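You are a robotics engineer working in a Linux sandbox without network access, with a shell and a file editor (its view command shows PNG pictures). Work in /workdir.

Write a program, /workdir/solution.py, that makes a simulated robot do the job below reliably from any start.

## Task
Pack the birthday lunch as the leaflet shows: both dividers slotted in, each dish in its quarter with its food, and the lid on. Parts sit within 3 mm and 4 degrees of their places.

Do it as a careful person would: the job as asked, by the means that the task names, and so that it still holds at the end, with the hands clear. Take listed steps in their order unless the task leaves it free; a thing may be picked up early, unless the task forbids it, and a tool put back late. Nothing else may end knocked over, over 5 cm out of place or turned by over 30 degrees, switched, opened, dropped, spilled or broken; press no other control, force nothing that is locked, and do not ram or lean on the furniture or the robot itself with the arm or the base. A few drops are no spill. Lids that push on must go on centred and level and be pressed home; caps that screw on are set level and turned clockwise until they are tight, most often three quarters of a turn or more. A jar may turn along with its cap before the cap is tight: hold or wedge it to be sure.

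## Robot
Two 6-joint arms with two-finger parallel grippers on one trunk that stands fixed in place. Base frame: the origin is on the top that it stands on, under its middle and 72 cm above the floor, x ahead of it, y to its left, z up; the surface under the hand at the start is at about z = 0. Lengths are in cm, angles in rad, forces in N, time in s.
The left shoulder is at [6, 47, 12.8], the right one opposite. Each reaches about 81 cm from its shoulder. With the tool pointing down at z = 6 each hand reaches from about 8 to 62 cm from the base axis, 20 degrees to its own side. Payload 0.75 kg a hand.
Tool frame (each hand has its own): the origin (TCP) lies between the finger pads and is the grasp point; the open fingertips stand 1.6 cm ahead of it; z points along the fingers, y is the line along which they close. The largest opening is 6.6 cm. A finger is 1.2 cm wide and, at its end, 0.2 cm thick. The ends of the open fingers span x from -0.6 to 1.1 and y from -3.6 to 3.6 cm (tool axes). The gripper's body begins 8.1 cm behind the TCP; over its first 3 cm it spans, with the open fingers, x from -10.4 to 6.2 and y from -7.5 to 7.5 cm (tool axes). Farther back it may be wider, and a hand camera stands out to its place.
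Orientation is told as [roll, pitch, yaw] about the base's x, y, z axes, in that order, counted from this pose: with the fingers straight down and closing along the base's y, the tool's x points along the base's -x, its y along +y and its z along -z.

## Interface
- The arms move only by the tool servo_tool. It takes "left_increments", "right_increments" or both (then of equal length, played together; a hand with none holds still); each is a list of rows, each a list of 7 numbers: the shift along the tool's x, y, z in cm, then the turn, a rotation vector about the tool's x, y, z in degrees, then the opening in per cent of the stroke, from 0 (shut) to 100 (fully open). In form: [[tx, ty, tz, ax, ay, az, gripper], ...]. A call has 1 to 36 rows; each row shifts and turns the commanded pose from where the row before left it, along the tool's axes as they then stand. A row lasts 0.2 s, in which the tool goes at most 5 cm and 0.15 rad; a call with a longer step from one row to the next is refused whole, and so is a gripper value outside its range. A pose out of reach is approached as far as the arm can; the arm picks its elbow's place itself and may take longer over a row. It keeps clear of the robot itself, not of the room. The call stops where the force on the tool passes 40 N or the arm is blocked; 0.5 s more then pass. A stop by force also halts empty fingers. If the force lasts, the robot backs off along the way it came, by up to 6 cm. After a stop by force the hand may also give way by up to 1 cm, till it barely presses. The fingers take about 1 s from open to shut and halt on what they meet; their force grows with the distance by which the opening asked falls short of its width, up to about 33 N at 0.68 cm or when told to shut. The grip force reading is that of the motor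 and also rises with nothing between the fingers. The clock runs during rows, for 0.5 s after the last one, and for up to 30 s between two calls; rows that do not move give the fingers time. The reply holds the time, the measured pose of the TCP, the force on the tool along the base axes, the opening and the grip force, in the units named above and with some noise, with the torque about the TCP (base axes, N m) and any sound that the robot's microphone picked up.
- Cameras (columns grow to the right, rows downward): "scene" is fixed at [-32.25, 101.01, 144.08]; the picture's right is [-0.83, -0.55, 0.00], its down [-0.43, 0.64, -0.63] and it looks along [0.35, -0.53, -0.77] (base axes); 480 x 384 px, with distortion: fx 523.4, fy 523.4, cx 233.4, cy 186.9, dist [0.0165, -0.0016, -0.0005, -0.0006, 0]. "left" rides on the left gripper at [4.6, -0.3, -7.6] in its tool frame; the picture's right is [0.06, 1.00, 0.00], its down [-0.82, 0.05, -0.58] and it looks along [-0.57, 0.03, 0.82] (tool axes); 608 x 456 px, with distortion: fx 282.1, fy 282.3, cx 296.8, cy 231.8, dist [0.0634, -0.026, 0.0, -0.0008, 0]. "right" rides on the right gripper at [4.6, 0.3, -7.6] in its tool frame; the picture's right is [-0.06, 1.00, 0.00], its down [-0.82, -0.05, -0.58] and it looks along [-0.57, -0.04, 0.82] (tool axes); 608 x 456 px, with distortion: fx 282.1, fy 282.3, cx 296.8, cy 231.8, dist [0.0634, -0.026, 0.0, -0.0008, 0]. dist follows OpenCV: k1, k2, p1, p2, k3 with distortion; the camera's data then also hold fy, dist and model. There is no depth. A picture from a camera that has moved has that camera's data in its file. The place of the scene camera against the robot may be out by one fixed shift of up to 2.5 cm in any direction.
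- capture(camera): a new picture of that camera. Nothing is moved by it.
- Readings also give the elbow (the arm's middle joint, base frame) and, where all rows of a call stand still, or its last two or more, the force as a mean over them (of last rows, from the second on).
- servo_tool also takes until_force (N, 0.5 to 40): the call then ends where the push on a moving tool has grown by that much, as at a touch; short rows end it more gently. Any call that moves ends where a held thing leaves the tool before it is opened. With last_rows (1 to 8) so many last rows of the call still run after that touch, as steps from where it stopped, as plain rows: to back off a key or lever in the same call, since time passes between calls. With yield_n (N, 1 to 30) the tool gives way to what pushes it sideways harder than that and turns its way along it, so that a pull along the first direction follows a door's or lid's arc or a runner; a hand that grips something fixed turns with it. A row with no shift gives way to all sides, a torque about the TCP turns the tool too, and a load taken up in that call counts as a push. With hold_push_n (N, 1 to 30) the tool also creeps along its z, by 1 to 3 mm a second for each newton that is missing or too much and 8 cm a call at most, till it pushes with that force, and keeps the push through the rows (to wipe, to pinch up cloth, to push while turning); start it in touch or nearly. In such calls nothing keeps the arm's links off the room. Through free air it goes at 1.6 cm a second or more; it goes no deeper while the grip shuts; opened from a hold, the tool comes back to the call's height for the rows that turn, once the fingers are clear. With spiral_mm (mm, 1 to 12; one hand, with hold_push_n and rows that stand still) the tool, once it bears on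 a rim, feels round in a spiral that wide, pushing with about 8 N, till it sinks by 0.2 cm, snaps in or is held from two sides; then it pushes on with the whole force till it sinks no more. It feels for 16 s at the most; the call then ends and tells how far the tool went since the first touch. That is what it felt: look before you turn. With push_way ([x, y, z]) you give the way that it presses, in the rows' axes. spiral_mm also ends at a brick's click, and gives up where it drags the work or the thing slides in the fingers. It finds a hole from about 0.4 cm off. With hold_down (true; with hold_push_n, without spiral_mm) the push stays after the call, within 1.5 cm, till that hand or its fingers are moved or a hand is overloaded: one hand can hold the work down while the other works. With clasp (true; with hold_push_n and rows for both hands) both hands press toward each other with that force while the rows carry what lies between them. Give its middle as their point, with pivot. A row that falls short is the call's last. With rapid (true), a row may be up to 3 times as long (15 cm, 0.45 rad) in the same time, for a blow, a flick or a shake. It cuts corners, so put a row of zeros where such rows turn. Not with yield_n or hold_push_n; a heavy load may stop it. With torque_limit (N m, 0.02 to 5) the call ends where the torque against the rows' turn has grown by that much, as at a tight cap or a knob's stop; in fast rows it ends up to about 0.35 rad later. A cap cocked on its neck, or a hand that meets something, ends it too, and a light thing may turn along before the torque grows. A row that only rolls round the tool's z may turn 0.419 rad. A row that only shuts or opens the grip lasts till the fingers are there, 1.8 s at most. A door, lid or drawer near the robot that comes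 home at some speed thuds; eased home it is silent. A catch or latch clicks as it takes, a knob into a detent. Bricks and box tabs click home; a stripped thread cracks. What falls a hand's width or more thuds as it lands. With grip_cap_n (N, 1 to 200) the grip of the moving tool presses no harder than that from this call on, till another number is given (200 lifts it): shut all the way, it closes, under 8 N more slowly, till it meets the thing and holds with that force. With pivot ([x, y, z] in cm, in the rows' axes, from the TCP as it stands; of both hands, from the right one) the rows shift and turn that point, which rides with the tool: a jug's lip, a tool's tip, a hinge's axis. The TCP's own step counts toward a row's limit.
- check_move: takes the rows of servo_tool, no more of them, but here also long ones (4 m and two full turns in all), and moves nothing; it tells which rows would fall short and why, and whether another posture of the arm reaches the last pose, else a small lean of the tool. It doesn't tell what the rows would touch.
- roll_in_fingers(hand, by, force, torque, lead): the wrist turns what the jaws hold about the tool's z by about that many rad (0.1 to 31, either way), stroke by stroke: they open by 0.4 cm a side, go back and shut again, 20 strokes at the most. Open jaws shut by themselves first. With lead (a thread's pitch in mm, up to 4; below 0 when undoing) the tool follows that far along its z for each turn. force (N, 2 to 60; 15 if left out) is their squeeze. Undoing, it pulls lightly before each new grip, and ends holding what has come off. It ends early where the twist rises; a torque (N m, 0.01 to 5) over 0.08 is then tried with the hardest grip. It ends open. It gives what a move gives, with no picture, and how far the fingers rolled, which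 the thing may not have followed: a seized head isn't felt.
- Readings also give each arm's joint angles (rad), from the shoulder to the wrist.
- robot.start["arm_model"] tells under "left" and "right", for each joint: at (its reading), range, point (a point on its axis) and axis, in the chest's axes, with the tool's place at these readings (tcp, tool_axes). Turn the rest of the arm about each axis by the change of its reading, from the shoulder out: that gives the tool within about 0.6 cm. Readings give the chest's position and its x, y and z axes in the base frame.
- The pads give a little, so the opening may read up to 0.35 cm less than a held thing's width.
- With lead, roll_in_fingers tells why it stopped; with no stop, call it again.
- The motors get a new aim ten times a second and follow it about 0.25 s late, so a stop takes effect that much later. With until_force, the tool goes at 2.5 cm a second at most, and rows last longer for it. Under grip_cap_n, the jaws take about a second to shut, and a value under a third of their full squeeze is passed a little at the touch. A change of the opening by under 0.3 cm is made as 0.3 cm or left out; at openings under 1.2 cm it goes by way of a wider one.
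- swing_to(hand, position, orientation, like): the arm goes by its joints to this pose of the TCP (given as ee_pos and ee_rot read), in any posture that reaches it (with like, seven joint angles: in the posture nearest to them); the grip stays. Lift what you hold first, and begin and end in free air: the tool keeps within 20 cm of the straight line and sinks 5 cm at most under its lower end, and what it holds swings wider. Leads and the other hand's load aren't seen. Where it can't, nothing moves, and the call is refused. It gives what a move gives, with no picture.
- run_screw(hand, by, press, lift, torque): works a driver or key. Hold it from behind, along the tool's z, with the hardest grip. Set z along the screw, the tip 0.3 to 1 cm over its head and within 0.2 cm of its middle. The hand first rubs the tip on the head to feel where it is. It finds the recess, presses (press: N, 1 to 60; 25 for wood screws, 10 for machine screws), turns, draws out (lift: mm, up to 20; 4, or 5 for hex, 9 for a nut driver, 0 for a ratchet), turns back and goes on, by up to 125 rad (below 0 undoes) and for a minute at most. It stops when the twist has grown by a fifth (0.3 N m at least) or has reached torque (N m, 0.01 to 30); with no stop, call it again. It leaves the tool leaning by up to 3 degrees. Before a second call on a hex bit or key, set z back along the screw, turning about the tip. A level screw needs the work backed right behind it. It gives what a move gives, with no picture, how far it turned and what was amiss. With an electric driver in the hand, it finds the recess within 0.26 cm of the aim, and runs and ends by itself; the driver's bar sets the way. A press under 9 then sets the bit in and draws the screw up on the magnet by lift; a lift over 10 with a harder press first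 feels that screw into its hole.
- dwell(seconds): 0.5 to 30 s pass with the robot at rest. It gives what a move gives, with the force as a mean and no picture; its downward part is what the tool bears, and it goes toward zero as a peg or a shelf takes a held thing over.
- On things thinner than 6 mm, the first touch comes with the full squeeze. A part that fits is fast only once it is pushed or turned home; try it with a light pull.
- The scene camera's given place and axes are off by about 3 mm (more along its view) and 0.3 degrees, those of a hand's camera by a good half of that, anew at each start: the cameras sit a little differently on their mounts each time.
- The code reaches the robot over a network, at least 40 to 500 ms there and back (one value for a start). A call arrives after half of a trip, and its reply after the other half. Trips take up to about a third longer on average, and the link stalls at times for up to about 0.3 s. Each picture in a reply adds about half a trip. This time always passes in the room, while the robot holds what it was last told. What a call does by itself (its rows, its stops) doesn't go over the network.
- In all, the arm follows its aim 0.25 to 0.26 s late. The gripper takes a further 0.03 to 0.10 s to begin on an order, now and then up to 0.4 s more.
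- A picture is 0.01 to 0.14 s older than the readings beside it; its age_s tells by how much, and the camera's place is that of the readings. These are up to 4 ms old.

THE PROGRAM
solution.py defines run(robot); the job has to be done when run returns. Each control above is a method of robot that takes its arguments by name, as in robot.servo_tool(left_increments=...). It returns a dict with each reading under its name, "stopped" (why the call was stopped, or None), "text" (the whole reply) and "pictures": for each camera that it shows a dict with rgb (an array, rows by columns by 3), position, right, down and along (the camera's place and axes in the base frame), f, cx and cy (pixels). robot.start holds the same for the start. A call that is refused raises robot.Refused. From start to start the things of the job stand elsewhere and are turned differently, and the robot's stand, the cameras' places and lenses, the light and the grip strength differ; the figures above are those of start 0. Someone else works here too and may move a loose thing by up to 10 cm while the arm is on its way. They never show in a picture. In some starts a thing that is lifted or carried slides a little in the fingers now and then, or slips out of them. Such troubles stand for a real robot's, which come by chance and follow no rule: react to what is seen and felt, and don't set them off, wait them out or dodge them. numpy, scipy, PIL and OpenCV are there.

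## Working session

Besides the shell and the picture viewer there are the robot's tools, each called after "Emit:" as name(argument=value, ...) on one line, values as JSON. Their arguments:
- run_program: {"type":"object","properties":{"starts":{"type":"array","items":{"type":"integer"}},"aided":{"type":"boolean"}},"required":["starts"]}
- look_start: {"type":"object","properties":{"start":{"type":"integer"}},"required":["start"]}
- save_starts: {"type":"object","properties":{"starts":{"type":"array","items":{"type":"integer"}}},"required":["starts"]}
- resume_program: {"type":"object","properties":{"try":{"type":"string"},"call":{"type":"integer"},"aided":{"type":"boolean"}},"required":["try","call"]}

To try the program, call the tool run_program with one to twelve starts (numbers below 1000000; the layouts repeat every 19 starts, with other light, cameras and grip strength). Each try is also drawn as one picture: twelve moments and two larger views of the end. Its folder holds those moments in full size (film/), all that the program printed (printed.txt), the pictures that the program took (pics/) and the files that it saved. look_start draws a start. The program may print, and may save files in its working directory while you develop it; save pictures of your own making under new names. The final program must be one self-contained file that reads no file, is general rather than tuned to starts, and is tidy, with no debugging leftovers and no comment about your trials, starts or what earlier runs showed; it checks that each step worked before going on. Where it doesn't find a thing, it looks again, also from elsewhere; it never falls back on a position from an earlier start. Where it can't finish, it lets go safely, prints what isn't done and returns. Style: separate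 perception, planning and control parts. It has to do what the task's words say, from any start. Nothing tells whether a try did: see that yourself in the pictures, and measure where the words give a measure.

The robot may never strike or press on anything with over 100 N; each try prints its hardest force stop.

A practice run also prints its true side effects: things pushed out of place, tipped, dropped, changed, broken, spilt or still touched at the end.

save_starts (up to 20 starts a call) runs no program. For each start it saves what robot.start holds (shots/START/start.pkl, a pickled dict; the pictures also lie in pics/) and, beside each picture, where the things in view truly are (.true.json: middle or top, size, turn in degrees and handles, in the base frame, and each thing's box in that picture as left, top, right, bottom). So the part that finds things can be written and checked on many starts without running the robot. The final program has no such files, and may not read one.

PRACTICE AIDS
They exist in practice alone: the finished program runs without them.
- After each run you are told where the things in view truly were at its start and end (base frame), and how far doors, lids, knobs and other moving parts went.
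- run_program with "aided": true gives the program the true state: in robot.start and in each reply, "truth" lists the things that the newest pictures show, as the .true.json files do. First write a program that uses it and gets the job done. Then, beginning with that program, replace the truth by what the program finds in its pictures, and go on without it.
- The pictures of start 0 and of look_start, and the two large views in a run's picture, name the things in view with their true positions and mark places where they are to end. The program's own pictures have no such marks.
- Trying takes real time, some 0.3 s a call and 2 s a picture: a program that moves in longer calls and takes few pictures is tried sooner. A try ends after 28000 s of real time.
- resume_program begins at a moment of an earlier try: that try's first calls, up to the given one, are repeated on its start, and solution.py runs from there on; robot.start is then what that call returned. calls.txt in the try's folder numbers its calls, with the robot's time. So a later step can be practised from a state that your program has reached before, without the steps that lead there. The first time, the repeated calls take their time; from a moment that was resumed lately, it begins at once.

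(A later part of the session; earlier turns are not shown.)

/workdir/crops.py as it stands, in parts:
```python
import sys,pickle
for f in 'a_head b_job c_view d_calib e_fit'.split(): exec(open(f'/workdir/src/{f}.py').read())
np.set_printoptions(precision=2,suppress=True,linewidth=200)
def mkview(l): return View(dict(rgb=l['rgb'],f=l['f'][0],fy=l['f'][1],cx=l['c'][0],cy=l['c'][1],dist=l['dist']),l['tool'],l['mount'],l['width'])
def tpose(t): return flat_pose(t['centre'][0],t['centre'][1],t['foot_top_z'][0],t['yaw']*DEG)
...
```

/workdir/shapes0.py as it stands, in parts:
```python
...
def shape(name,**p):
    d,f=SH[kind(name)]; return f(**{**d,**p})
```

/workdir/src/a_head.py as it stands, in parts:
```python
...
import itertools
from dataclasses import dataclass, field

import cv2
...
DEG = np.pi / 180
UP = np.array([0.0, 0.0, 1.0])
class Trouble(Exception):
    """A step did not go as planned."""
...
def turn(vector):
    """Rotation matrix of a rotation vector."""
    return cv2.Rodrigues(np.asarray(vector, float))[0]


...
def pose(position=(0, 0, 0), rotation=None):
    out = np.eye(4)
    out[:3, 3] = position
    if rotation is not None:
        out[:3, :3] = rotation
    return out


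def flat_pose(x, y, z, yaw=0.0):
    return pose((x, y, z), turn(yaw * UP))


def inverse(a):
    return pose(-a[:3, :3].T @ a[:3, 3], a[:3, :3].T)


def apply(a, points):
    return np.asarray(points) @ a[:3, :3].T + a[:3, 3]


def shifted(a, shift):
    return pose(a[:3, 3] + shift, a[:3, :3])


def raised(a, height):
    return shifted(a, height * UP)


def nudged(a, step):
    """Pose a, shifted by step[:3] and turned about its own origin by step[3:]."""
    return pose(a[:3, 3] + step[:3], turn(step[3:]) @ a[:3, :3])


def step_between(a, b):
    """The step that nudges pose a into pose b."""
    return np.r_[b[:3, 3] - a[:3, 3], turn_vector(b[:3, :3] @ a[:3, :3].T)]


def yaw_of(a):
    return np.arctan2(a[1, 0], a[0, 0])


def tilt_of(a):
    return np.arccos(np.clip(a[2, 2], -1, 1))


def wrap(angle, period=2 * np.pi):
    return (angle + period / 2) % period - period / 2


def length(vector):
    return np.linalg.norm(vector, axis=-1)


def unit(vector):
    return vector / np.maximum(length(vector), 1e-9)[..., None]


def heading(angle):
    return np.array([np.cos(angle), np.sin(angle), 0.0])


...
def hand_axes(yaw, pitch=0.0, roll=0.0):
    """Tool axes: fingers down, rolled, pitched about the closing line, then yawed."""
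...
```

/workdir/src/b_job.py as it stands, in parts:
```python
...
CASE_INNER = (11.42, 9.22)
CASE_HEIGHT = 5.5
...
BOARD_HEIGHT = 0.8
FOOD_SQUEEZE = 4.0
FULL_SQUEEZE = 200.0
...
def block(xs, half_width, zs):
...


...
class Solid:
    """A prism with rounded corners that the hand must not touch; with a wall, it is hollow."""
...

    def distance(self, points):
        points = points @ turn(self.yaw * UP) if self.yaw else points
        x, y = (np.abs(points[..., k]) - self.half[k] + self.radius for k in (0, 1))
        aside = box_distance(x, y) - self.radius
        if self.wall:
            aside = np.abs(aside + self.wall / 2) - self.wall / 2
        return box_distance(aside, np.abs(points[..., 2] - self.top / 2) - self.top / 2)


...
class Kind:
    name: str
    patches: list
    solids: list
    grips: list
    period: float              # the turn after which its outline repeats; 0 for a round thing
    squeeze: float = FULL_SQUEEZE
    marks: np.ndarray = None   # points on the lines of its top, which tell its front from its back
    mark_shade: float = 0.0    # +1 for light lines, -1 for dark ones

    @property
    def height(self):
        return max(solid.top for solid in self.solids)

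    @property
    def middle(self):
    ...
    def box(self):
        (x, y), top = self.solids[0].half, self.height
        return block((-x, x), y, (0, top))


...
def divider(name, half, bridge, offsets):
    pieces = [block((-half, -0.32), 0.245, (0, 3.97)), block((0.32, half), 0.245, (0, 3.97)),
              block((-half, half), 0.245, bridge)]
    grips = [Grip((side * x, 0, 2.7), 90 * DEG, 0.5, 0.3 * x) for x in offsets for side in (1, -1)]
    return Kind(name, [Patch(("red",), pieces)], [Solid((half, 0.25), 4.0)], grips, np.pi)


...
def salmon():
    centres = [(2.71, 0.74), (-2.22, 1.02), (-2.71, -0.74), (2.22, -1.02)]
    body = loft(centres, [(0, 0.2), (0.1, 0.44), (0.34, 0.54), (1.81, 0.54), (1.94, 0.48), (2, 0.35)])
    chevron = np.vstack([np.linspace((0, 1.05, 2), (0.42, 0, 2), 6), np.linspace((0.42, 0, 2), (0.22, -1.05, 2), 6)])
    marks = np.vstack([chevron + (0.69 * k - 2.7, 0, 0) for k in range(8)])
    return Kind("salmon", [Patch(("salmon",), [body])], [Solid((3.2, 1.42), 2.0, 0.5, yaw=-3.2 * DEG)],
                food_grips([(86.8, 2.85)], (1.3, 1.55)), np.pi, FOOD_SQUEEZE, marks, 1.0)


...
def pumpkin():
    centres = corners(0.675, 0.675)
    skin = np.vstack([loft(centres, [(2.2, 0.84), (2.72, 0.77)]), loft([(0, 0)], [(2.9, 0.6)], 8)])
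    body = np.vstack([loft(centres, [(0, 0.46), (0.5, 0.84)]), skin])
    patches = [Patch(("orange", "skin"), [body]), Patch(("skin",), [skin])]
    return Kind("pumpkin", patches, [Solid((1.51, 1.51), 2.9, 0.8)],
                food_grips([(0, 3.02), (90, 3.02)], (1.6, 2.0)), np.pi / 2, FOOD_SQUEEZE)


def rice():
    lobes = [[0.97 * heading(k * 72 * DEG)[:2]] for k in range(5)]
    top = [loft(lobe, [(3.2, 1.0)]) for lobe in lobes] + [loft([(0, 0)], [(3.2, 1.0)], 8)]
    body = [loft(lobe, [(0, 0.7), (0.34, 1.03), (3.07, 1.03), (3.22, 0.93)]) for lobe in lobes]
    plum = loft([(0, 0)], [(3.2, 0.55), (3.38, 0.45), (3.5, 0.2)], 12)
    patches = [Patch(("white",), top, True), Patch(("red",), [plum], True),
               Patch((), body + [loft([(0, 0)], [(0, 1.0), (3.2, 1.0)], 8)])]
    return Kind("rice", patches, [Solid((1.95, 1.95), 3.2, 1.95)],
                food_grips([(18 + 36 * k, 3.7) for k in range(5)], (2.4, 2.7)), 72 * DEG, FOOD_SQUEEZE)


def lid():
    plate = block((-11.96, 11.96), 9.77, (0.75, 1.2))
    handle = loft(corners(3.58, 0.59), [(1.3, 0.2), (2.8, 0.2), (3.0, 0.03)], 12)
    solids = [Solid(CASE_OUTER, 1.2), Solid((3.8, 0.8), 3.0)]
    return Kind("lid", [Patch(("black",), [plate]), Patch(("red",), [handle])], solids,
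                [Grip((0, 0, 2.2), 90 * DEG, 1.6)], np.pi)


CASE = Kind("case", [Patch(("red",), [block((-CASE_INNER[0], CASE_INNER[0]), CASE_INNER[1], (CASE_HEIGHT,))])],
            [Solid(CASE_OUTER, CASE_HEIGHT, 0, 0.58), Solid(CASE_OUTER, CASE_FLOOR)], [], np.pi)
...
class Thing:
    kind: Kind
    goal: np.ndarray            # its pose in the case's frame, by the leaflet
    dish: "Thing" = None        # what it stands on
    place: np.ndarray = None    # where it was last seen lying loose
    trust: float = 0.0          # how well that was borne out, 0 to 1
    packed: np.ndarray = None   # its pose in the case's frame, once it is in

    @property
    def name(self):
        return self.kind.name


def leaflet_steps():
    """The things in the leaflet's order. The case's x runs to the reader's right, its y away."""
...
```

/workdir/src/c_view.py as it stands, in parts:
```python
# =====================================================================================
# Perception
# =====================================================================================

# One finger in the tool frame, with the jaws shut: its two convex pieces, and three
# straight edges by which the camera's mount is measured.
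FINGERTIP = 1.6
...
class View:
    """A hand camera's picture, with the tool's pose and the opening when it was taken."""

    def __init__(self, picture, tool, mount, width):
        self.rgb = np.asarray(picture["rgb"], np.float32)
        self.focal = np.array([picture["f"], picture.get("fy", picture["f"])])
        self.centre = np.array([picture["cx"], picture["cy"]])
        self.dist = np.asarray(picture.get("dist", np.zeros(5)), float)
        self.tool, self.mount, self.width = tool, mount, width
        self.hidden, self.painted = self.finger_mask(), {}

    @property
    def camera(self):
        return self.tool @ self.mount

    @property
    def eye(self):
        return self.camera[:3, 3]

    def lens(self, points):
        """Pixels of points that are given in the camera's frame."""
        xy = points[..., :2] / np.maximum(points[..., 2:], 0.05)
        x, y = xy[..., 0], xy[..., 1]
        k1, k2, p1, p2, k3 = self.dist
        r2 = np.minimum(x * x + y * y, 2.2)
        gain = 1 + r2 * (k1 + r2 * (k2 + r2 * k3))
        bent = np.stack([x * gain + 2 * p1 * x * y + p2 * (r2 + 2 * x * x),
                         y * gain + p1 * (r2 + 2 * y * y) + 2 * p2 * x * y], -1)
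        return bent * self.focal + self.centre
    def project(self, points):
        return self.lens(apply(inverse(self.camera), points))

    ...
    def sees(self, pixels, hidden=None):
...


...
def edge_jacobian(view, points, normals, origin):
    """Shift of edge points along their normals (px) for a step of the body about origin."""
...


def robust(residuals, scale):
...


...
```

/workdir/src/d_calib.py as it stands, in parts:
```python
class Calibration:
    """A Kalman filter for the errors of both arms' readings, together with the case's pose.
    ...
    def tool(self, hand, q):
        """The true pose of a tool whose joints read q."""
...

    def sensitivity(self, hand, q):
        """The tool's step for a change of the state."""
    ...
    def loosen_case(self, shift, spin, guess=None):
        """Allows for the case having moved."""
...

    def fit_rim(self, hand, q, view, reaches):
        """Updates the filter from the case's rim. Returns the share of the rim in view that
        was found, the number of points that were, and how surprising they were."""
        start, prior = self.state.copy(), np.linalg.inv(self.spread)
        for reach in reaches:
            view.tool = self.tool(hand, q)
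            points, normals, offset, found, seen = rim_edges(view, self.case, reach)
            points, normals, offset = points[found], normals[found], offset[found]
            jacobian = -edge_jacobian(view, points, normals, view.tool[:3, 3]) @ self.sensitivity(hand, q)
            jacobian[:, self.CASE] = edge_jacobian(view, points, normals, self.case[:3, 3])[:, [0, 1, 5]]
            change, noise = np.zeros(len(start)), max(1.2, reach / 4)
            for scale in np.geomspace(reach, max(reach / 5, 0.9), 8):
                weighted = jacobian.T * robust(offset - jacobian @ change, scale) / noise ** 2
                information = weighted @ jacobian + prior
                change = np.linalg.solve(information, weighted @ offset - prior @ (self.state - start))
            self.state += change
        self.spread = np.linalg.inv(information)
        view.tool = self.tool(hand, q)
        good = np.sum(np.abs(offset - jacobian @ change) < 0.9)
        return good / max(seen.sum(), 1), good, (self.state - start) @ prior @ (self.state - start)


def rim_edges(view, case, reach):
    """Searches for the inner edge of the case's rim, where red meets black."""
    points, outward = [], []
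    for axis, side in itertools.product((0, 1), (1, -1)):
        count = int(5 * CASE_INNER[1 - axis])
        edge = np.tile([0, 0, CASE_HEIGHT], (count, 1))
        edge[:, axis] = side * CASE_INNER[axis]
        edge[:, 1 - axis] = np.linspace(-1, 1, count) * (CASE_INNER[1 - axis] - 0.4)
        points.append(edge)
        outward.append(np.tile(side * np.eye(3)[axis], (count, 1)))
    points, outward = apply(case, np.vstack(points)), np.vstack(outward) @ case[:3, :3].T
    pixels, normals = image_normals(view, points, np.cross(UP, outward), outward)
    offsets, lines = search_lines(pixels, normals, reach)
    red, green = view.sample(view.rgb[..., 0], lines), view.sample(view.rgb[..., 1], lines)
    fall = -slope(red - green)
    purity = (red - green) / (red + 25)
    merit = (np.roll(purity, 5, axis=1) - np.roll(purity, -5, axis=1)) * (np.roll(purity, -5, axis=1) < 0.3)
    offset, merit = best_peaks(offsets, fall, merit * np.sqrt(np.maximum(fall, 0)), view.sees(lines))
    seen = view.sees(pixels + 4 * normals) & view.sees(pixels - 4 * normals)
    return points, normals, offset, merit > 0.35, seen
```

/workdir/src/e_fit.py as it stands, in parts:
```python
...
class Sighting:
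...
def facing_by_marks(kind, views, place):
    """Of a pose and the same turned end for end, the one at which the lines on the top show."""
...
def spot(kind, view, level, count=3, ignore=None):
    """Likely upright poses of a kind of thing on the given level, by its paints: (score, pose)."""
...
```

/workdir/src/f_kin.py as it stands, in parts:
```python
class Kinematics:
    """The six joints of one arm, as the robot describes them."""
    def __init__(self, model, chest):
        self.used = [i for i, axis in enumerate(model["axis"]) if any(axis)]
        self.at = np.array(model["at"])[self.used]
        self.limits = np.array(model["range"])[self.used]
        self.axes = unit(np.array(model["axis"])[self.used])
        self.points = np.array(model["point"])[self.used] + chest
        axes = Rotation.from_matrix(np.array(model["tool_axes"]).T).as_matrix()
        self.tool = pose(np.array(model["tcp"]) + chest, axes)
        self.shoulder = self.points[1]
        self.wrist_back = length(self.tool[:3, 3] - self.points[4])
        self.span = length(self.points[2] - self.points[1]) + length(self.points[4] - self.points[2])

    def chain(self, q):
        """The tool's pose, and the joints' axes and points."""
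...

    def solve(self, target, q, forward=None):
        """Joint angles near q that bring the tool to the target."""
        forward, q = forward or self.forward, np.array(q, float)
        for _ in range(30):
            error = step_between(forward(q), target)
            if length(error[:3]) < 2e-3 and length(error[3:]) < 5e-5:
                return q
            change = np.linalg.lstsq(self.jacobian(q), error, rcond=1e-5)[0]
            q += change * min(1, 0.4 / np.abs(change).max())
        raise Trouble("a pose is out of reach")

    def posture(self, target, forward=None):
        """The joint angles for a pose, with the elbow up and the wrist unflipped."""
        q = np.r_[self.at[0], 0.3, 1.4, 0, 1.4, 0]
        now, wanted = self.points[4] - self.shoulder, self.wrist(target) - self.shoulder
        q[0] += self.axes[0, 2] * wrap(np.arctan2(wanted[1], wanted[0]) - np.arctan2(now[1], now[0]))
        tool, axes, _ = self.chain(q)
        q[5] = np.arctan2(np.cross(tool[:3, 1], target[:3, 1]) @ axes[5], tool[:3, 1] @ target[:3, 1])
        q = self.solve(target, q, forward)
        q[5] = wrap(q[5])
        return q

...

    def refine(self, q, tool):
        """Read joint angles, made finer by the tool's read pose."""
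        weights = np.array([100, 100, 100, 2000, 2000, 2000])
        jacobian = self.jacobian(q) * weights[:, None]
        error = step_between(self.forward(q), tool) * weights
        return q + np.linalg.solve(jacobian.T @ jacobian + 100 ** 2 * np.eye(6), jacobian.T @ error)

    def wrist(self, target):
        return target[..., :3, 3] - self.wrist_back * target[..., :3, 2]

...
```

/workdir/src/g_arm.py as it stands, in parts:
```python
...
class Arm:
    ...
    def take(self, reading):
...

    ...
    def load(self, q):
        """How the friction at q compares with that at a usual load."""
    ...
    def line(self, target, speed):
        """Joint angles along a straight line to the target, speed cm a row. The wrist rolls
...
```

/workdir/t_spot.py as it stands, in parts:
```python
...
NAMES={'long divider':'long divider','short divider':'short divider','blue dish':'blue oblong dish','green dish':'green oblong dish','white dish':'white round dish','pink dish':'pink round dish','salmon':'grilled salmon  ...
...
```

```bash
cd /workdir && python3 - <<'EOF'
p='/workdir/src/c_view.py'; s=open(p).read()
s=s.replace('''    """A hand camera's picture, with the tool's pose and the opening when it was taken."""

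    def __init__(self, picture, tool, mount, width):
''','''    """A hand camera's picture, with the arm's joints, tool pose and opening when it was taken."""

    def __init__(self, picture, hand, q, tool, mount, width):
''').replace("        self.tool, self.mount, self.width = tool, mount, width\n","        self.hand, self.q, self.tool, self.mount, self.width = hand, q, tool, mount, width\n")
open(p,'w').write(s)

p='/workdir/src/d_calib.py'; s=open(p).read()
a=s.index("    def fit_rim("); b=s.index("def rim_edges")
s=s[:a]+'''    def rim_jacobian(self, view, points, normals):
        """The shift of points of the rim in a picture for a change of the state."""
        out = -edge_jacobian(view, points, normals, view.tool[:3, 3]) @ self.sensitivity(view.hand, view.q)
        out[:, self.CASE] = edge_jacobian(view, points, normals, self.case[:3, 3])[:, [0, 1, 5]]
        return out

    def fit_rim(self, view):
        """Updates the filter from the case's rim in a picture. Tells whether the rim was there."""
        start, prior = self.state.copy(), np.linalg.inv(self.spread)
        view.tool = self.tool(view.hand, view.q)
        points, normals, _, _, seen = rim_edges(view, self.case, 1)
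        if seen.sum() < 40:
            return False
        jacobian = self.rim_jacobian(view, points[seen], normals[seen])
        doubt = np.sqrt(np.median(((jacobian @ self.spread) * jacobian).sum(1)))
        widest = np.clip(3 * doubt, 9, 50)
        for reach in (*np.geomspace(widest, 3, int(1.6 * np.log(widest))), 3):
            points, normals, offset, found, seen = rim_edges(view, self.case, reach)
            jacobian, offset = self.rim_jacobian(view, points[found], normals[found]), offset[found]
            change, noise = np.zeros(len(start)), max(1.2, reach / 4)
            for scale in np.geomspace(reach, max(reach / 5, 0.9), 8):
                weighted = jacobian.T * robust(offset - jacobian @ change, scale) / noise ** 2
                information = weighted @ jacobian + prior
                change = np.linalg.solve(information, weighted @ offset - prior @ (self.state - start))
            self.state += change
            view.tool = self.tool(view.hand, view.q)
        self.spread = np.linalg.inv(information)
        good = np.abs(offset - jacobian @ change) < 0.9
        spread_of_normals = np.linalg.eigvalsh(normals[found][good].T @ normals[found][good])[0]
        surprise = (self.state - start) @ prior @ (self.state - start)
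        return good.sum() > max(0.55 * seen.sum(), 30) and spread_of_normals > 6 and surprise < 45

    def register(self, view, guesses):
        """Fits the rim where the case is thought to be, else near there, else at each of some
        guesses. Tells whether that worked; if not, all stays as it was."""
        state, spread = self.state.copy(), self.spread.copy()
        for loosening in itertools.chain([(0.01, 0.0005), (0.6, 0.04)], ((1.5, 0.1, guess) for guess in guesses)):
            self.loosen_case(*loosening)
            if self.fit_rim(view):
                return True
            self.state, self.spread = state.copy(), spread.copy()
            view.tool = self.tool(view.hand, view.q)
        return False


'''+s[b:]
open(p,'w').write(s)

p='/workdir/src/f_kin.py'; s=open(p).read()
s='''# =====================================================================================
# Planning
# =====================================================================================

'''+s
s=s.replace("        self.span = length(self.points[2] - self.points[1]) + length(self.points[4] - self.points[2])\n",
"        self.upper_arm = length(self.points[2] - self.points[1])\n        self.forearm = length(self.points[4] - self.points[2])\n")
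s=s.replace('''    def solve(self, target, q, forward=None):
        """Joint angles near q that bring the tool to the target."""
        forward, q = forward or self.forward, np.array(q, float)
''','''    def solve(self, target, q, forward):
        """Joint angles near q that bring the tool to the target."""
        q = np.array(q, float)
''')
a=s.index("    def posture("); b=s.index("    def refine(")
s=s[:a]+'''    def line(self, q, target, speed, forward):
        """Joint angles along a straight line to the target, speed cm apart. The hand turns about
        the vertical, the way round that its wrist allows."""
        start = forward(q)
        short_way = wrap(np.arctan2(target[1, 1], target[0, 1]) - np.arctan2(start[1, 1], start[0, 1]))
        step = step_between(start, pose(target[:3, 3], turn(-short_way * UP) @ target[:3, :3]))
        for spin in (short_way, short_way - np.copysign(2 * np.pi, short_way)):
            count = int(max(length(step[:3]) / speed, (length(step[3:]) + abs(spin)) / 0.135)) + 1
            joints = [q]
            for share in np.arange(1, count + 1) / count:
                between = nudged(nudged(start, step * share), np.r_[0, 0, 0, 0, 0, spin * share])
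                joints.append(self.solve(between, joints[-1], forward))
            joints = np.array(joints[1:])
            if np.all(joints > self.limits[:, 0] + 0.02) and np.all(joints < self.limits[:, 1] - 0.02):
                return joints
        raise Trouble("a move would take a joint past its limit")

'''+s[b:]
a=s.index("    def wrist(self")
s=s[:a]+'''    def strain(self, tools):
        """How awkward each of some poses is for the arm; infinite for those it cannot take."""
        wrist = tools[:, :3, 3] - self.wrist_back * tools[:, :3, 2] - self.shoulder
        stretch, radius = length(wrist), length(wrist[:, :2])
        at_wrist = (self.forearm ** 2 + stretch ** 2 - self.upper_arm ** 2) / (2 * self.forearm * stretch)
        slope = np.arctan2(wrist[:, 2], radius) - np.arccos(np.clip(at_wrist, -1, 1))
        forearm = np.c_[unit(wrist[:, :2]) * np.cos(slope)[:, None], np.sin(slope)]
        bend = np.arccos(np.clip((forearm * tools[:, :3, 2]).sum(1), -1, 1))
        roll = np.arccos(np.clip((unit(np.cross(forearm, tools[:, :3, 2])) * tools[:, :3, 1]).sum(1), -1, 1))
        spare = self.upper_arm + self.forearm - stretch
        margins = np.array([(spare - 1.3) / 4.5, (radius - 13.5) / 5, (bend - 0.3) / 0.3,
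                            (self.limits[4, 1] - 0.12 - bend) / 0.3, (self.limits[5, 1] - 0.2 - roll) / 0.4])
        return np.where(margins.min(0) > 0, 2.5 * (np.maximum(1 - margins, 0) ** 2).sum(0), np.inf)


'''
open(p,'w').write(s)
EOF
cat > src/e_world.py <<'EOF'
LYING_LEVEL = 0.6
FOUND = 0.5
SURE = 0.78
RESTINGS = [turn((np.pi / 2, 0, 0)), turn((0, np.pi / 2, 0)), turn((np.pi, 0, 0))]


def levelled(kind, place):
    """The pose without its tilt, with the thing's middle kept."""
    return pose(apply(place, kind.middle), turn(yaw_of(place) * UP)) @ pose(-kind.middle)


def other_attitudes(kind, upright):
    """Poses of a thing that leans or lies on another face, about where an upright one would be."""
    middle = apply(upright, kind.middle)
    for angle in np.arange(0, 360, 45) * DEG:
        yield pose(middle + 0.3 * UP, turn(24 * DEG * heading(angle)) @ upright[:3, :3]) @ pose(-kind.middle)
    for resting, angle in itertools.product(RESTINGS, np.arange(0, 360, 30) * DEG):
        rise = np.ptp(kind.box @ resting[2]) / 2 - kind.middle[2]
        yield pose(middle + rise * UP, turn(angle * UP) @ upright[:3, :3] @ resting) @ pose(-kind.middle)


class World:
    """Where the case and the things are, as far as the pictures have shown."""

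    def __init__(self, calibration):
        self.calibration, self.things, self.case_known = calibration, leaflet_steps(), False
        self.fixtures = [(Solid((4.5, 4.5), 70, 4.5), pose()), (Solid((6, 6), 6, 6), pose())]
        for arm in calibration.kinematics.values():
            self.fixtures.append((Solid((10.5, 10.5), 22, 10.5), pose(arm.shoulder * (1, 1, 0))))

    # ---- what is known

    @property
    def case(self):
        return self.calibration.case

    def place(self, thing):
        return thing.place if thing.packed is None else self.case @ thing.packed

    def in_case(self, point):
        return bool(np.all(np.abs(apply(inverse(self.case), point)[:2]) < CASE_INNER))

    def note(self, thing, place, trust):
        inside = place is not None and self.in_case(apply(place, thing.kind.middle))
        thing.place, thing.trust = place, trust
        thing.packed = inverse(self.case) @ place if inside else None

    def goal(self, thing):
        """A thing's goal in the case's frame. Food goes halfway with a dish that is a little off."""
        if thing.dish is None or thing.dish.packed is None:
            return thing.goal
        return shifted(thing.goal, (thing.dish.packed - thing.dish.goal)[:3, 3] * (0.5, 0.5, 0))

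    def miss(self, thing):
        """How far a thing is from its goal: sideways, in height, in its turn and in its tilt."""
        if thing.packed is None:
            return np.full(4, np.inf)
        off = inverse(self.goal(thing)) @ thing.packed
        turned = abs(wrap(yaw_of(off), thing.kind.repeat)) if thing.kind.repeat else 0.0
        return np.array([length(off[:2, 3]), abs(off[2, 3]), turned, tilt_of(off)])

    def clearance(self, points, without=None):
        """How far each point is from all that is known, up to 3 cm."""
        solids = self.fixtures + [(solid, self.case) for solid in CASE.solids if self.case_known]
        solids += [(solid, self.place(thing)) for thing in self.things for solid in thing.kind.solids
                   if thing is not without and thing.place is not None]
        flat = points.reshape(-1, 3)
        gaps, low, high = np.full(len(flat), 3.0), flat.min(0) - 3, flat.max(0) + 3
        for solid, place in solids:
            box = apply(place, solid.box)
            if np.all(box.max(0) > low) and np.all(box.min(0) < high):
                near = np.flatnonzero(flat[:, 2] < box[:, 2].max() + 3)
                gaps[near] = np.minimum(gaps[near], solid.distance(apply(inverse(place), flat[near])))
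        return gaps.reshape(points.shape[:-1])

    def screen(self, thing):
        """A test for which points the other things hide from an eye."""
        def blocked(points, eye):
            rays = points[:, None] + unit(eye - points)[:, None] * np.arange(0.5, 7, 0.33)[:, None]
            return self.clearance(rays, thing).min(1) < 0.04
        return blocked

    # ---- the case

    def case_guesses(self, view):
        """Places of the case that a picture suggests, turned as the leaflet's reader sees it."""
        for _, guess in spot(CASE, view, 0.0, 2):
            sighting = fit(CASE, [view], guess, (2, 2, 0.6, 0.05, 0.05, 0.2), (20, 12, 7, 4, 3))
            yaw = wrap(yaw_of(sighting.place) + np.pi / 2, np.pi) - np.pi / 2
            yield Sighting(flat_pose(*sighting.place[:2, 3], 0, yaw), sighting.score, sighting.seen)

    def find_case(self, views):
        """Takes the likeliest place of the case from some pictures. The leaflet leans behind it."""
        best = max((guess for view in views for guess in self.case_guesses(view)), key=lambda s: s.score * s.seen)
        self.calibration.loosen_case(3.0, 0.15, best.place)
        if not self.case_known:
            foot = pose((best.place[0, 3] + 18, best.place[1, 3] + 1, 0), turn((0, 28 * DEG, 0)))
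            self.fixtures.append((Solid((10, 24), 32), foot @ pose((10, 0, 0))))
        self.case_known = True

    def register(self, view):
        """Ties the hand that took a picture to the case's rim in it. Tells whether that worked."""
        return self.calibration.register(view, (guess.place for guess in self.case_guesses(view)))

    # ---- the things

    def taken(self, thing, place):
        """The other thing that is known to be at this place, if there is one."""
        middle = apply(place, thing.kind.middle)
        for other in self.things:
            if other is not thing and other.place is not None and other.kind.is_food == thing.kind.is_food:
                same = other.kind is thing.kind or other.packed is None
                if same and other.kind.solids[0].filled.distance(apply(inverse(self.place(other)), middle)) < 0.6:
                    return other
        return None

    def take_in(self, view, without=None):
        """Notes the loose things that a picture shows, and doubts those that it should show."""
        spread, reaches = (1, 1, 0.3, 0.03, 0.03, 0.3), (7, 4, 3, 2)
        loose = [thing for thing in self.things if thing.packed is None and thing is not without]
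        for thing in loose:
            if thing.place is not None and view.sees(view.project(apply(thing.place, thing.kind.middle[None])))[0]:
                sighting = fit(thing.kind, [view], thing.place, spread, (12, *reaches), self.screen(thing))
                if sighting.seen > 0.7 and sighting.score > FOUND:
                    self.note(thing, sighting.place, sighting.score)
                elif sighting.seen > 0.7:
                    thing.trust *= 0.7
        for kind in dict.fromkeys(thing.kind for thing in loose):
            for likeness, guess in spot(kind, view, LYING_LEVEL):
                if likeness > 0.25 and not self.in_case(guess[:3, 3]):
                    sighting = fit(kind, [view], guess, spread, reaches)
                    weakest = min((thing for thing in loose if thing.kind is kind), key=lambda t: t.trust)
                    self.offer(weakest, sighting.place, sighting.score * min(1, sighting.seen / 0.8))

    def offer(self, thing, place, trust):
        """Notes a thing at a place, unless it or another thing there is known better."""
        other = self.taken(thing, place)
        if trust > max(FOUND, thing.trust + 0.05) and (other is None or other.kind is not thing.kind):
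            if other is None or trust > other.trust + 0.05:
                self.claim(thing, place, trust)

    def claim(self, thing, place, trust):
        other = self.taken(thing, place)
        if other is not None and other.packed is None:
            self.note(other, None, 0.0)
        self.note(thing, place, trust)

    def locate(self, thing, views):
        """The best sighting of a thing in some pictures, however it lies."""
        kind, expected, blocked = thing.kind, self.place(thing), self.screen(thing)

        def merit(sighting):
            middle = apply(sighting.place, kind.middle)
            other = self.taken(thing, sighting.place)
            if other is not None and other.packed is not None or any(length(middle - p) < 2 for p in thing.not_at):
                return 0.0
            moved = expected is None or length(middle - apply(expected, kind.middle)) > 2
            return sighting.score * min(1, sighting.seen / 0.5) - 0.04 * moved - 0.03 * tilt_of(sighting.place)

        def close_fit(seed):
            return fit(kind, views, seed, (1, 1, 0.5, 0.15, 0.15, 0.3), (14, 9, 6, 4, 3, 2, 2), blocked)

        spots = [place for likeness, place in spot(kind, views[0], LYING_LEVEL) if likeness > 0.12]
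        seeds = spots + ([] if expected is None else [expected])
        best = max(map(close_fit, seeds), key=merit, default=Sighting(pose(), 0.0, 0.0))
        if merit(best) < SURE:
            rough = [fit(kind, views[:1], seed, (1, 1, 0.3, 0.15, 0.15, 0.3), (10, 6, 4, 3))
                     for place in spots[:2] for seed in other_attitudes(kind, place)]
            best = max([best] + [close_fit(s.place) for s in sorted(rough, key=merit)[-4:]], key=merit)
        if merit(best) < FOUND - 0.05:
            return None
        if tilt_of(best.place) < 8 * DEG:
            level = fit(kind, views, levelled(kind, best.place), (0.3, 0.3, 0.3, 0.004, 0.004, 0.1), (4, 3, 2, 2), blocked)
            best = level if level.score > best.score - 0.06 else best
        if kind.marks is not None:
            best.place = facing_by_marks(kind, views, best.place)
        return best

    def confirm(self, thing, view):
        """Finds a thing anew near its place, just before it is taken."""
        sighting = fit(thing.kind, [view], self.place(thing), (0.6, 0.6, 0.08, 0.01, 0.01, 0.08),
                       (14, 8, 5, 3, 2, 2), self.screen(thing))
        if sighting.score < 0.6 * thing.trust:
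            raise Trouble(f"the {thing.name} is no longer where it was")
        self.note(thing, sighting.place, thing.trust)


def seen_in_hand(kind, view, held):
    """A held thing's pose in the tool frame, from a picture and the pose that it is thought to have."""
    sighting = fit(kind, [view], view.tool @ held, (0.2, 0.12, 0.12, 0.05, 0.06, 0.06), (14, 8, 5, 3, 2, 2),
                   axes=view.tool[:3, :3])
    return inverse(view.tool) @ sighting.place, sighting.score


EOF
cat > src/f_plan.py <<'EOF'
PAD = np.array([0.33, 0, 1.15])
CRUISE = CASE_HEIGHT + 1.5
FULL_OPENING = 6.6
SIDES = {"left": 1, "right": -1}

# Points on the outside of one finger (with the jaws shut) and of the hand's body.
FINGER_POINTS = np.array([(x, y, FINGERTIP - h) for h in np.r_[0:4:0.3, 4.4:8:0.8] for x, y in (
    (-0.2 - 0.353 * h, 0.09 * h), (-0.2 - 0.353 * h, min(0.15 + 0.39 * h, 2.8)), (0.33, min(0.25 + 0.4 * h, 2.8)),
    (0.85 + 0.21 * h, min(0.32 + 0.4 * h, 2.8)), (0.85 + 0.21 * h, 0.09 * h))])
BODY_POINTS = np.array([(x, y, z) for z in (-8.1, -12.0) for xs, ys in (
    (np.linspace(-10.4, 6.2, 8), (-3, 3)), ((-3, 3), (-7.5, -5, 5, 7.5))) for x in xs for y in ys])

# Directions in the tool frame along which a camera sees past the fingers.
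ONE_SIGHT = np.array([[-0.25, 0, 1]])
STEREO_SIGHTS = np.array([[-0.14, -0.2, 1], [-0.36, 0.2, 1]])

# Points of the table to search over on the left, and a bare strip that both hands reach.
LOOKOUTS = ((14, 14), (29, 12), (34, 36), (42, 14), (22, 34), (22, 58), (40, 56), (8, 26))
RELAY_SPOTS = [(11.5, y) for y in (0, 5, -5, 10, -10, 18, -18)]
RELAY_COST = 5.0


def hand_points(tools, openings):
    """Points on the fingers and the body, for each of some poses and openings."""
    finger = FINGER_POINTS + np.multiply.outer(np.broadcast_to(openings, len(tools)), (0, 0.5, 0))[:, None]
    points = np.hstack([finger, finger * (1, -1, 1), np.tile(BODY_POINTS, (len(tools), 1, 1))])
    return points @ tools[:, :3, :3].transpose(0, 2, 1) + tools[:, None, :3, 3]


@cache
def holds_of(kind):
    """The ways to hold a kind of thing: the tool's poses in its frame, their widths and costs."""
    pitches = np.r_[0, 6, -6, 12, -12, 18, -18, 25, -25, 35, -35, 45, -45, 55, -55] * DEG
    ways = [(pose(grip.point, hand_axes(grip.closing + flip, pitch)) @ pose(-PAD), grip.width, grip.cost)
            for grip, flip, pitch in itertools.product(kind.grips, (np.pi / 2, -np.pi / 2), pitches)]
    return [np.array(column) for column in zip(*ways)]


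@dataclass
class Leg:
    """One carry of a thing."""
    hand: str
    hold: np.ndarray   # the tool's pose in the thing's frame
    width: float
    end: np.ndarray    # where the thing is set down: in the case's frame if that is its goal
    to_goal: bool
    cost: float


class Planner:
    """Chooses hands, holds, viewpoints and ways through the air."""

    def __init__(self, world):
        self.world, self.kinematics = world, world.calibration.kinematics

    # ---- ways

    @staticmethod
    def parking(hand):
        return pose((27, 44 * SIDES[hand], 16), hand_axes(0))

    @staticmethod
    def aloft(tool, load=()):
        """The pose, raised till the hand and the points of its load pass over everything."""
        lowest = apply(tool, np.vstack([FINGER_POINTS, BODY_POINTS, *load]))[:, 2].min()
        return raised(tool, max(CRUISE - lowest, 0))

    def crossing(self, hand, q, target, load=()):
        """Joint angles that take the tool to the target through free air."""
        forward, speed = partial(self.world.calibration.tool, hand), 3.0 if len(load) else 4.5
        detours = [pose((x, y * SIDES[hand], z), tool[:3, :3]) for tool in (forward(q), target)
                   for x, y, z in ((26, 24, 17), (31, 46, 17))]
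        for stops in [[target]] + [[detour, target] for detour in detours]:
            joints = np.array([q])
            try:
                for stop in stops:
                    joints = np.vstack([joints, self.kinematics[hand].line(joints[-1], stop, speed, forward)])
            except Trouble:
                continue
            tools = np.array([forward(row) for row in joints])
            points = np.array([apply(tool, np.vstack([FINGER_POINTS[:5], BODY_POINTS, *load])) for tool in tools])
            gaps = self.world.clearance(points).min(1)
            if gaps.min() > min(0.5, gaps[0] - 0.2, gaps[-1] - 0.2) and np.abs(np.diff(joints, axis=0)).max() < 0.4:
                return joints[1:]
        raise Trouble("there is no free way to a pose")

    # ---- viewpoints

    def viewpoints(self, hand, camera, point, distance, sights, yaw, along=None):
        """Tool poses from which the camera sees a point along each of the sights, with a yaw near the
        given one. A long thing's heading may be given: it is to lie across the picture."""
        yaws, pitches = (grid.ravel() for grid in np.meshgrid(np.arange(0, 360, 15) * DEG, np.arange(-30, 65, 7) * DEG))
        axes = np.array([hand_axes(*angles) for angles in zip(yaws, pitches)])
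        steepness = -(axes @ unit(sights.mean(0)))[:, 2]
        cost = 14 * (1 - steepness) + 0.5 * (1 - np.cos(yaws - yaw))
        if along is not None:
            cost += 4 * np.cos(yaws - along) ** 2
        options = []
        for sight in unit(sights):
            tools = np.tile(np.eye(4), (len(axes), 1, 1))
            tools[:, :3, :3], tools[:, :3, 3] = axes, point - axes @ (distance * sight + camera)
            points = hand_points(tools, FULL_OPENING)
            tools[:, 2, 3] += np.maximum(CRUISE - points[..., 2].min(1), 0)
            gaps = self.world.clearance(hand_points(tools, FULL_OPENING)).min(1)
            cost += np.where(gaps > 0.8, 0.4 * self.kinematics[hand].strain(tools), np.inf)
            options.append(tools)
        return [tools[cost.argmin()] for tools in options], cost.min()

    # ---- holds

    def room(self, thing, place, tools, openings):
        """The least gap between the hand and all else, for some poses of the tool at a thing."""
        points = hand_points(tools, openings)
        gaps = np.minimum(self.world.clearance(points, thing), points[..., 2] - BOARD_HEIGHT + 0.1)
        body = apply(inverse(place), points[:, -len(BODY_POINTS):])
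        return np.min([gaps.min(1)] + [solid.distance(body).min(1) for solid in thing.kind.solids], 0)

    def opening(self, thing, place, leg):
        """The opening that keeps the fingers as far from the thing as from its neighbours."""
        gaps = np.arange(0.2, 0.85, 0.05)
        openings = np.minimum(leg.width + 2 * gaps, FULL_OPENING)
        room = self.room(thing, place, np.tile(place @ leg.hold, (len(gaps), 1, 1)), openings)
        return openings[np.argmax((room >= np.minimum(gaps, room[0] - 0.01)) * gaps)]

    def efforts(self, hand, thing, place, usable):
        """For each usable hold, how awkward it is to take a thing or let it go at a place."""
        holds, widths, _ = holds_of(thing.kind)
        tools = place @ holds
        high = tools.copy()
        high[:, 2, 3] += max(CRUISE - place[2, 3], 0)
        lean = np.arccos(np.clip(-tools[:, 2, 2], -1, 1))
        cost = np.maximum(self.kinematics[hand].strain(tools), self.kinematics[hand].strain(high))
        cost = np.where(usable & (lean < 62 * DEG), cost + (lean / (24 * DEG)) ** 2, np.inf)
        chosen = np.flatnonzero(np.isfinite(cost))
        if len(chosen):
            room = self.room(thing, place, tools[chosen], widths[chosen] + 0.4)
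            cost[chosen] += np.where(room > -0.05, 16 * np.maximum(0.45 - room, 0) ** 2, np.inf)
        return cost

    def next_leg(self, thing, active, shake=0.0):
        """The next carry on a thing's cheapest way to its goal: straight there, or to a spot
        where it can be taken anew. Shake varies the choice after a failure."""
        holds, widths, costs = holds_of(thing.kind)
        costs = costs + shake * np.random.default_rng(thing.tries).random(len(costs))
        every, place = np.ones(len(holds), bool), self.world.place(thing)
        goals = [self.world.goal(thing) @ flat_pose(0, 0, 0, yaw) for yaw in thing.kind.like_turns]
        takes = {hand: self.efforts(hand, thing, place, every) + costs + 0.3 * (hand != active) for hand in SIDES}
        puts = {hand: np.array([self.efforts(hand, thing, self.world.case @ goal, every) for goal in goals])
                for hand in SIDES}
        legs = []
        for hand in SIDES:
            total = takes[hand] + puts[hand]
            goal, k = np.unravel_index(total.argmin(), total.shape)
            legs.append(Leg(hand, holds[k], widths[k], goals[goal], True, total.min()))
        if min(leg.cost for leg in legs) > RELAY_COST:
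            for relay in self.relays(thing):
                there = {hand: self.efforts(hand, thing, relay, every) for hand in SIDES}
                rest = min((there[hand] + costs + puts[hand].min(0)).min() for hand in SIDES)
                for hand in SIDES:
                    k = (takes[hand] + there[hand]).argmin()
                    cost = takes[hand][k] + there[hand][k] + rest + RELAY_COST
                    legs.append(Leg(hand, holds[k], widths[k], relay, False, cost))
        best = min(legs, key=lambda leg: leg.cost)
        if not np.isfinite(best.cost):
            raise Trouble(f"no hand can take the {thing.name} as it lies")
        return best

    def relays(self, thing):
        """Upright poses on the bare strip that touch nothing."""
        outline = np.vstack([np.linspace(a, b, 12) for a, b in itertools.combinations(thing.kind.box, 2)])
        for (x, y), yaw in itertools.product(RELAY_SPOTS, np.arange(0, thing.kind.repeat or 0.1, 30 * DEG)):
            relay = flat_pose(x, y, 0, yaw)
            points = apply(relay, outline)
            if points[:, 0].max() < 15.8 and self.world.clearance(points, thing).min() > 1:
                yield relay


EOF
python3 - <<'EOF'
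p='/workdir/src/a_head.py'; s=open(p).read()
s=s.replace("from dataclasses import dataclass, field\n","from dataclasses import dataclass, field, replace\nfrom functools import cache, partial\n")
open(p,'w').write(s)
p='/workdir/src/b_job.py'; s=open(p).read()
s=s.replace('''    def distance(self, points):
''','''    @property
    def box(self):
        return block((-self.half[0], self.half[0]), self.half[1], (0, self.top))

    @property
    def filled(self):
        return replace(self, wall=0.0)

    def distance(self, points):
''')
s=s.replace('''        (x, y), top = self.solids[0].half, self.height
        return block((-x, x), y, (0, top))
''','''        return self.solids[0].box

    @property
    def repeat(self):
        """The turn after which it looks the same."""
        return self.period if self.marks is None else 2 * np.pi

    @property
    def like_turns(self):
        return np.arange(0, 2 * np.pi - 0.01, self.repeat or 15 * DEG)
''')
s=s.replace('''    packed: np.ndarray = None   # its pose in the case's frame, once it is in
''','''    packed: np.ndarray = None   # its pose in the case's frame, once it is in
    tries: int = 0              # how often the work on it has gone wrong
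    not_at: list = field(default_factory=list)   # points where a closer look did not find it
''').replace("# where it was last seen lying loose","# where it was last seen")
s=s.replace("    squeeze: float = FULL_SQUEEZE\n","    seat: str = \"plain\"        # how it goes in: plain, slot or plug\n    squeeze: float = FULL_SQUEEZE\n")
s=s.replace("np.pi, FOOD_SQUEEZE,","np.pi, \"plain\", FOOD_SQUEEZE,").replace("np.pi / 2, FOOD_SQUEEZE)","np.pi / 2, \"plain\", FOOD_SQUEEZE)").replace("72 * DEG, FOOD_SQUEEZE)","72 * DEG, \"plain\", FOOD_SQUEEZE)")
s=s.replace("[Solid((half, 0.25), 4.0)], grips, np.pi)","[Solid((half, 0.25), 4.0)], grips, np.pi, \"slot\")").replace("90 * DEG, 1.6)], np.pi)","90 * DEG, 1.6)], np.pi, \"plug\")")
open(p,'w').write(s)
p='/workdir/crops.py'; s=open(p).read()
s=s.replace("'a_head b_job c_view d_calib e_fit'","'a_head b_job c_view d_calib e_fit e_world f_kin f_plan'").replace("dist=l['dist']),l['tool']","dist=l['dist']),l.get('hand'),l.get('q'),l['tool']")
open(p,'w').write(s)
EOF
cat > t_plan.py <<'EOF'
from t_spot import *
import json
def world_of(n):
    st=pickle.load(open(f'shots/{n}/start.pkl','rb'))
    kin={h:Kinematics(st['arm_model'][h],np.array(st['chest position'])) for h in SIDES}; w=World(Calibration(kin))
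    tr={}
    for f in sorted(glob.glob(f'shots/{n}/pics/*.true.json')):
        for t in json.load(open(f))['things']: tr[(t['name'],*t['centre'])]=t
    tr=list(tr.values()); C=tpose([t for t in tr if 'case' in t['name']][0]); w.calibration.loosen_case(0,0,C); w.case_known=True
    w.fixtures.append((Solid((10, 24), 32), pose((C[0,3]+18,C[1,3]+1,0),turn((0,28*DEG,0)))@pose((10,0,0))))
    for th in w.things:
        c=[t for t in tr if t['name']==NAMES[th.name]]
        if not c: print(n,'missing',th.name); continue
        t=c[0]; tr.remove(t); w.note(th,pose(t['centre'],turn(t['yaw']*DEG*UP)@turn((t['tilt']*DEG,0,0)))@pose(-th.kind.middle),.9)
    return w
if __name__=='__main__':
  for n in map(int,sys.argv[1:]):
    w=world_of(n); pl=Planner(w); out=[]; t0=time.time()
    for th in w.things:
        if th.place is None: continue
        s=th.name[:2]+':'
        for i in range(3):
            try: leg=pl.next_leg(th,'left')
            except Trouble as e: s+='FAIL'; break
            end=w.case@leg.end if leg.to_goal else leg.end
            s+=f"{leg.hand[0]}{np.degrees(np.arccos(min(1,-leg.hold[2,2]))):.0f}({leg.cost:.0f})"; w.note(th,end,.9)
            if leg.to_goal: break
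        w.note(th,w.case@th.goal,.9); out.append(s)
    print(n,f'y={w.case[1,3]:.0f}',*out,f'{time.time()-t0:.0f}s')
EOF
python3 t_plan.py $(seq 0 18)
```

```text
0 y=-4 lo:r0(1) sh:r0(1) pi:l0(0) wh:l25(4) gr:l12(6) bl:l6(3) om:l0(6)r0(1) om:l12(3) sa:l0(1) ri:l6(2) pu:l18(6) li:r0(0) 4s
1 y=-18 lo:r0(1) sh:r0(1) pi:r18(1) wh:l0(5)r0(0) gr:l0(8)r6(3) bl:l0(8)r6(3) om:l0(6)r0(1) om:r12(3) sa:l0(6)r0(1) ri:l25(5) pu:l0(7)r6(2) li:r0(0) 5s
2 y=-6 lo:r0(1) sh:r0(1) pi:l0(0) wh:l0(5)r0(0) gr:l0(8)r6(3) bl:l6(3) om:l25(6) om:r6(3) sa:l0(2) ri:l6(2) pu:l0(7)r6(2) li:r0(0) 5s
3 y=-1 lo:r0(1) sh:r0(1) pi:l0(0) wh:l18(2) gr:l12(4) bl:l6(3) om:l12(3) om:l0(2) sa:l6(1) ri:l6(2) pu:l55(16)r6(2) li:r0(0) 3s
4 y=-6 lo:r0(1) sh:r0(1) pi:l0(0) wh:l0(5)r0(0) gr:l0(8)r6(3) bl:l6(3) om:l0(6)r0(1) om:l18(4) sa:l6(1) ri:l6(2) pu:l25(6) li:r0(0) 5s
5 y=-5 lo:r0(1) sh:r0(1) pi:l0(0) wh:l25(5) gr:l12(7) bl:l6(3) om:l25(6) om:l18(4) sa:l6(1) ri:l6(2) pu:l25(7) li:r0(0) 4s
6 y=-16 lo:r0(1) sh:r0(1) pi:r18(1) wh:l0(5)r0(0) gr:l0(8)r6(3) bl:l0(8)r6(3) om:l6(6)r0(1) om:l0(6)r0(1) sa:l25(4) ri:l18(4) pu:l0(7)r6(2) li:r0(0) 6s
7 y=-8 lo:r0(1) sh:r0(1) pi:l0(0) wh:l0(5)r0(0) gr:l0(8)r6(3) bl:l6(4) om:l6(6)r0(1) om:r25(6) sa:l6(1) ri:l6(2) pu:l12(8)r6(2) li:r0(0) 7s
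8 y=15 lo:l12(1) sh:l25(5) pi:l0(0) wh:l0(0) gr:l6(3) bl:l6(3) om:l18(2) om:l35(9)l0(1) sa:l6(1) ri:l6(2) pu:l6(2) li:r35(5) 3s
9 y=-5 lo:r0(1) sh:r0(1) pi:l0(0) wh:l25(5) gr:l12(7) bl:l6(3) om:l0(6)r0(1) om:l18(4) sa:l6(1) ri:l6(2) pu:l25(6) li:r0(0) 4s
10 y=-7 lo:r0(1) sh:r0(1) pi:l0(0) wh:l0(5)r0(0) gr:l0(8)r6(3) bl:l6(3) om:l0(6)r0(1) om:l18(5) sa:l6(1) ri:l6(2) pu:l25(7) li:r0(0) 7s
11 y=4 lo:r6(1) sh:r6(2) pi:l0(0) wh:l6(0) gr:l6(3) bl:l6(3) om:l0(1) om:l0(1) sa:l6(1) ri:l6(2) pu:l6(2) li:r12(1) 2s
12 y=-5 lo:r0(1) sh:r0(1) pi:l0(0) wh:l25(5) gr:l12(7) bl:l6(3) om:l12(7)r0(1) om:l18(4) sa:l6(1) ri:l6(2) pu:l25(6) li:r0(0) 4s
13 y=-19 lo:r0(1) sh:r0(1) pi:r18(1) wh:l0(5)r0(0) gr:l0(8)r6(3) bl:l0(8)r6(3) om:l0(6)r0(1) om:r25(6) sa:l25(5) ri:l25(5) pu:l0(7)r6(2) li:r0(0) 6s
14 y=-5 lo:r0(1) sh:r0(1) pi:l0(0) wh:l25(5) gr:l12(7) bl:l6(3) om:l25(5) om:l18(4) sa:l6(1) ri:l6(2) pu:l25(7) li:r0(0) 4s
15 y=-7 lo:r0(1) sh:r0(1) pi:l0(0) wh:l0(5)r0(0) gr:l0(8)r6(3) bl:l6(3) om:l0(6)r0(1) om:l18(5) sa:l6(1) ri:l6(2) pu:l55(16)r6(2) li:r0(0) 5s
16 y=-5 lo:r0(1) sh:r0(1) pi:l0(0) wh:l25(5) gr:l12(7) bl:l6(3) om:l25(5) om:l18(4) sa:l6(1) ri:l6(2) pu:l25(7) li:r0(0) 4s
17 y=-10 lo:r0(1) sh:r0(1) pi:l6(0) wh:l0(5)r0(0) gr:l0(8)r6(3) bl:l12(4) om:l0(6)r0(1) om:r18(3) sa:l12(1) ri:l6(2) pu:l0(7)r6(2) li:r0(0) 5s
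18 y=-15 lo:r0(1) sh:r0(1) pi:r18(2) wh:l0(5)r0(0) gr:l0(8)r6(3) bl:l12(6) om:l0(6)r0(1) om:r18(5) sa:l25(3) ri:l18(4) pu:l0(7)r6(2) li:r0(0) 6s
```

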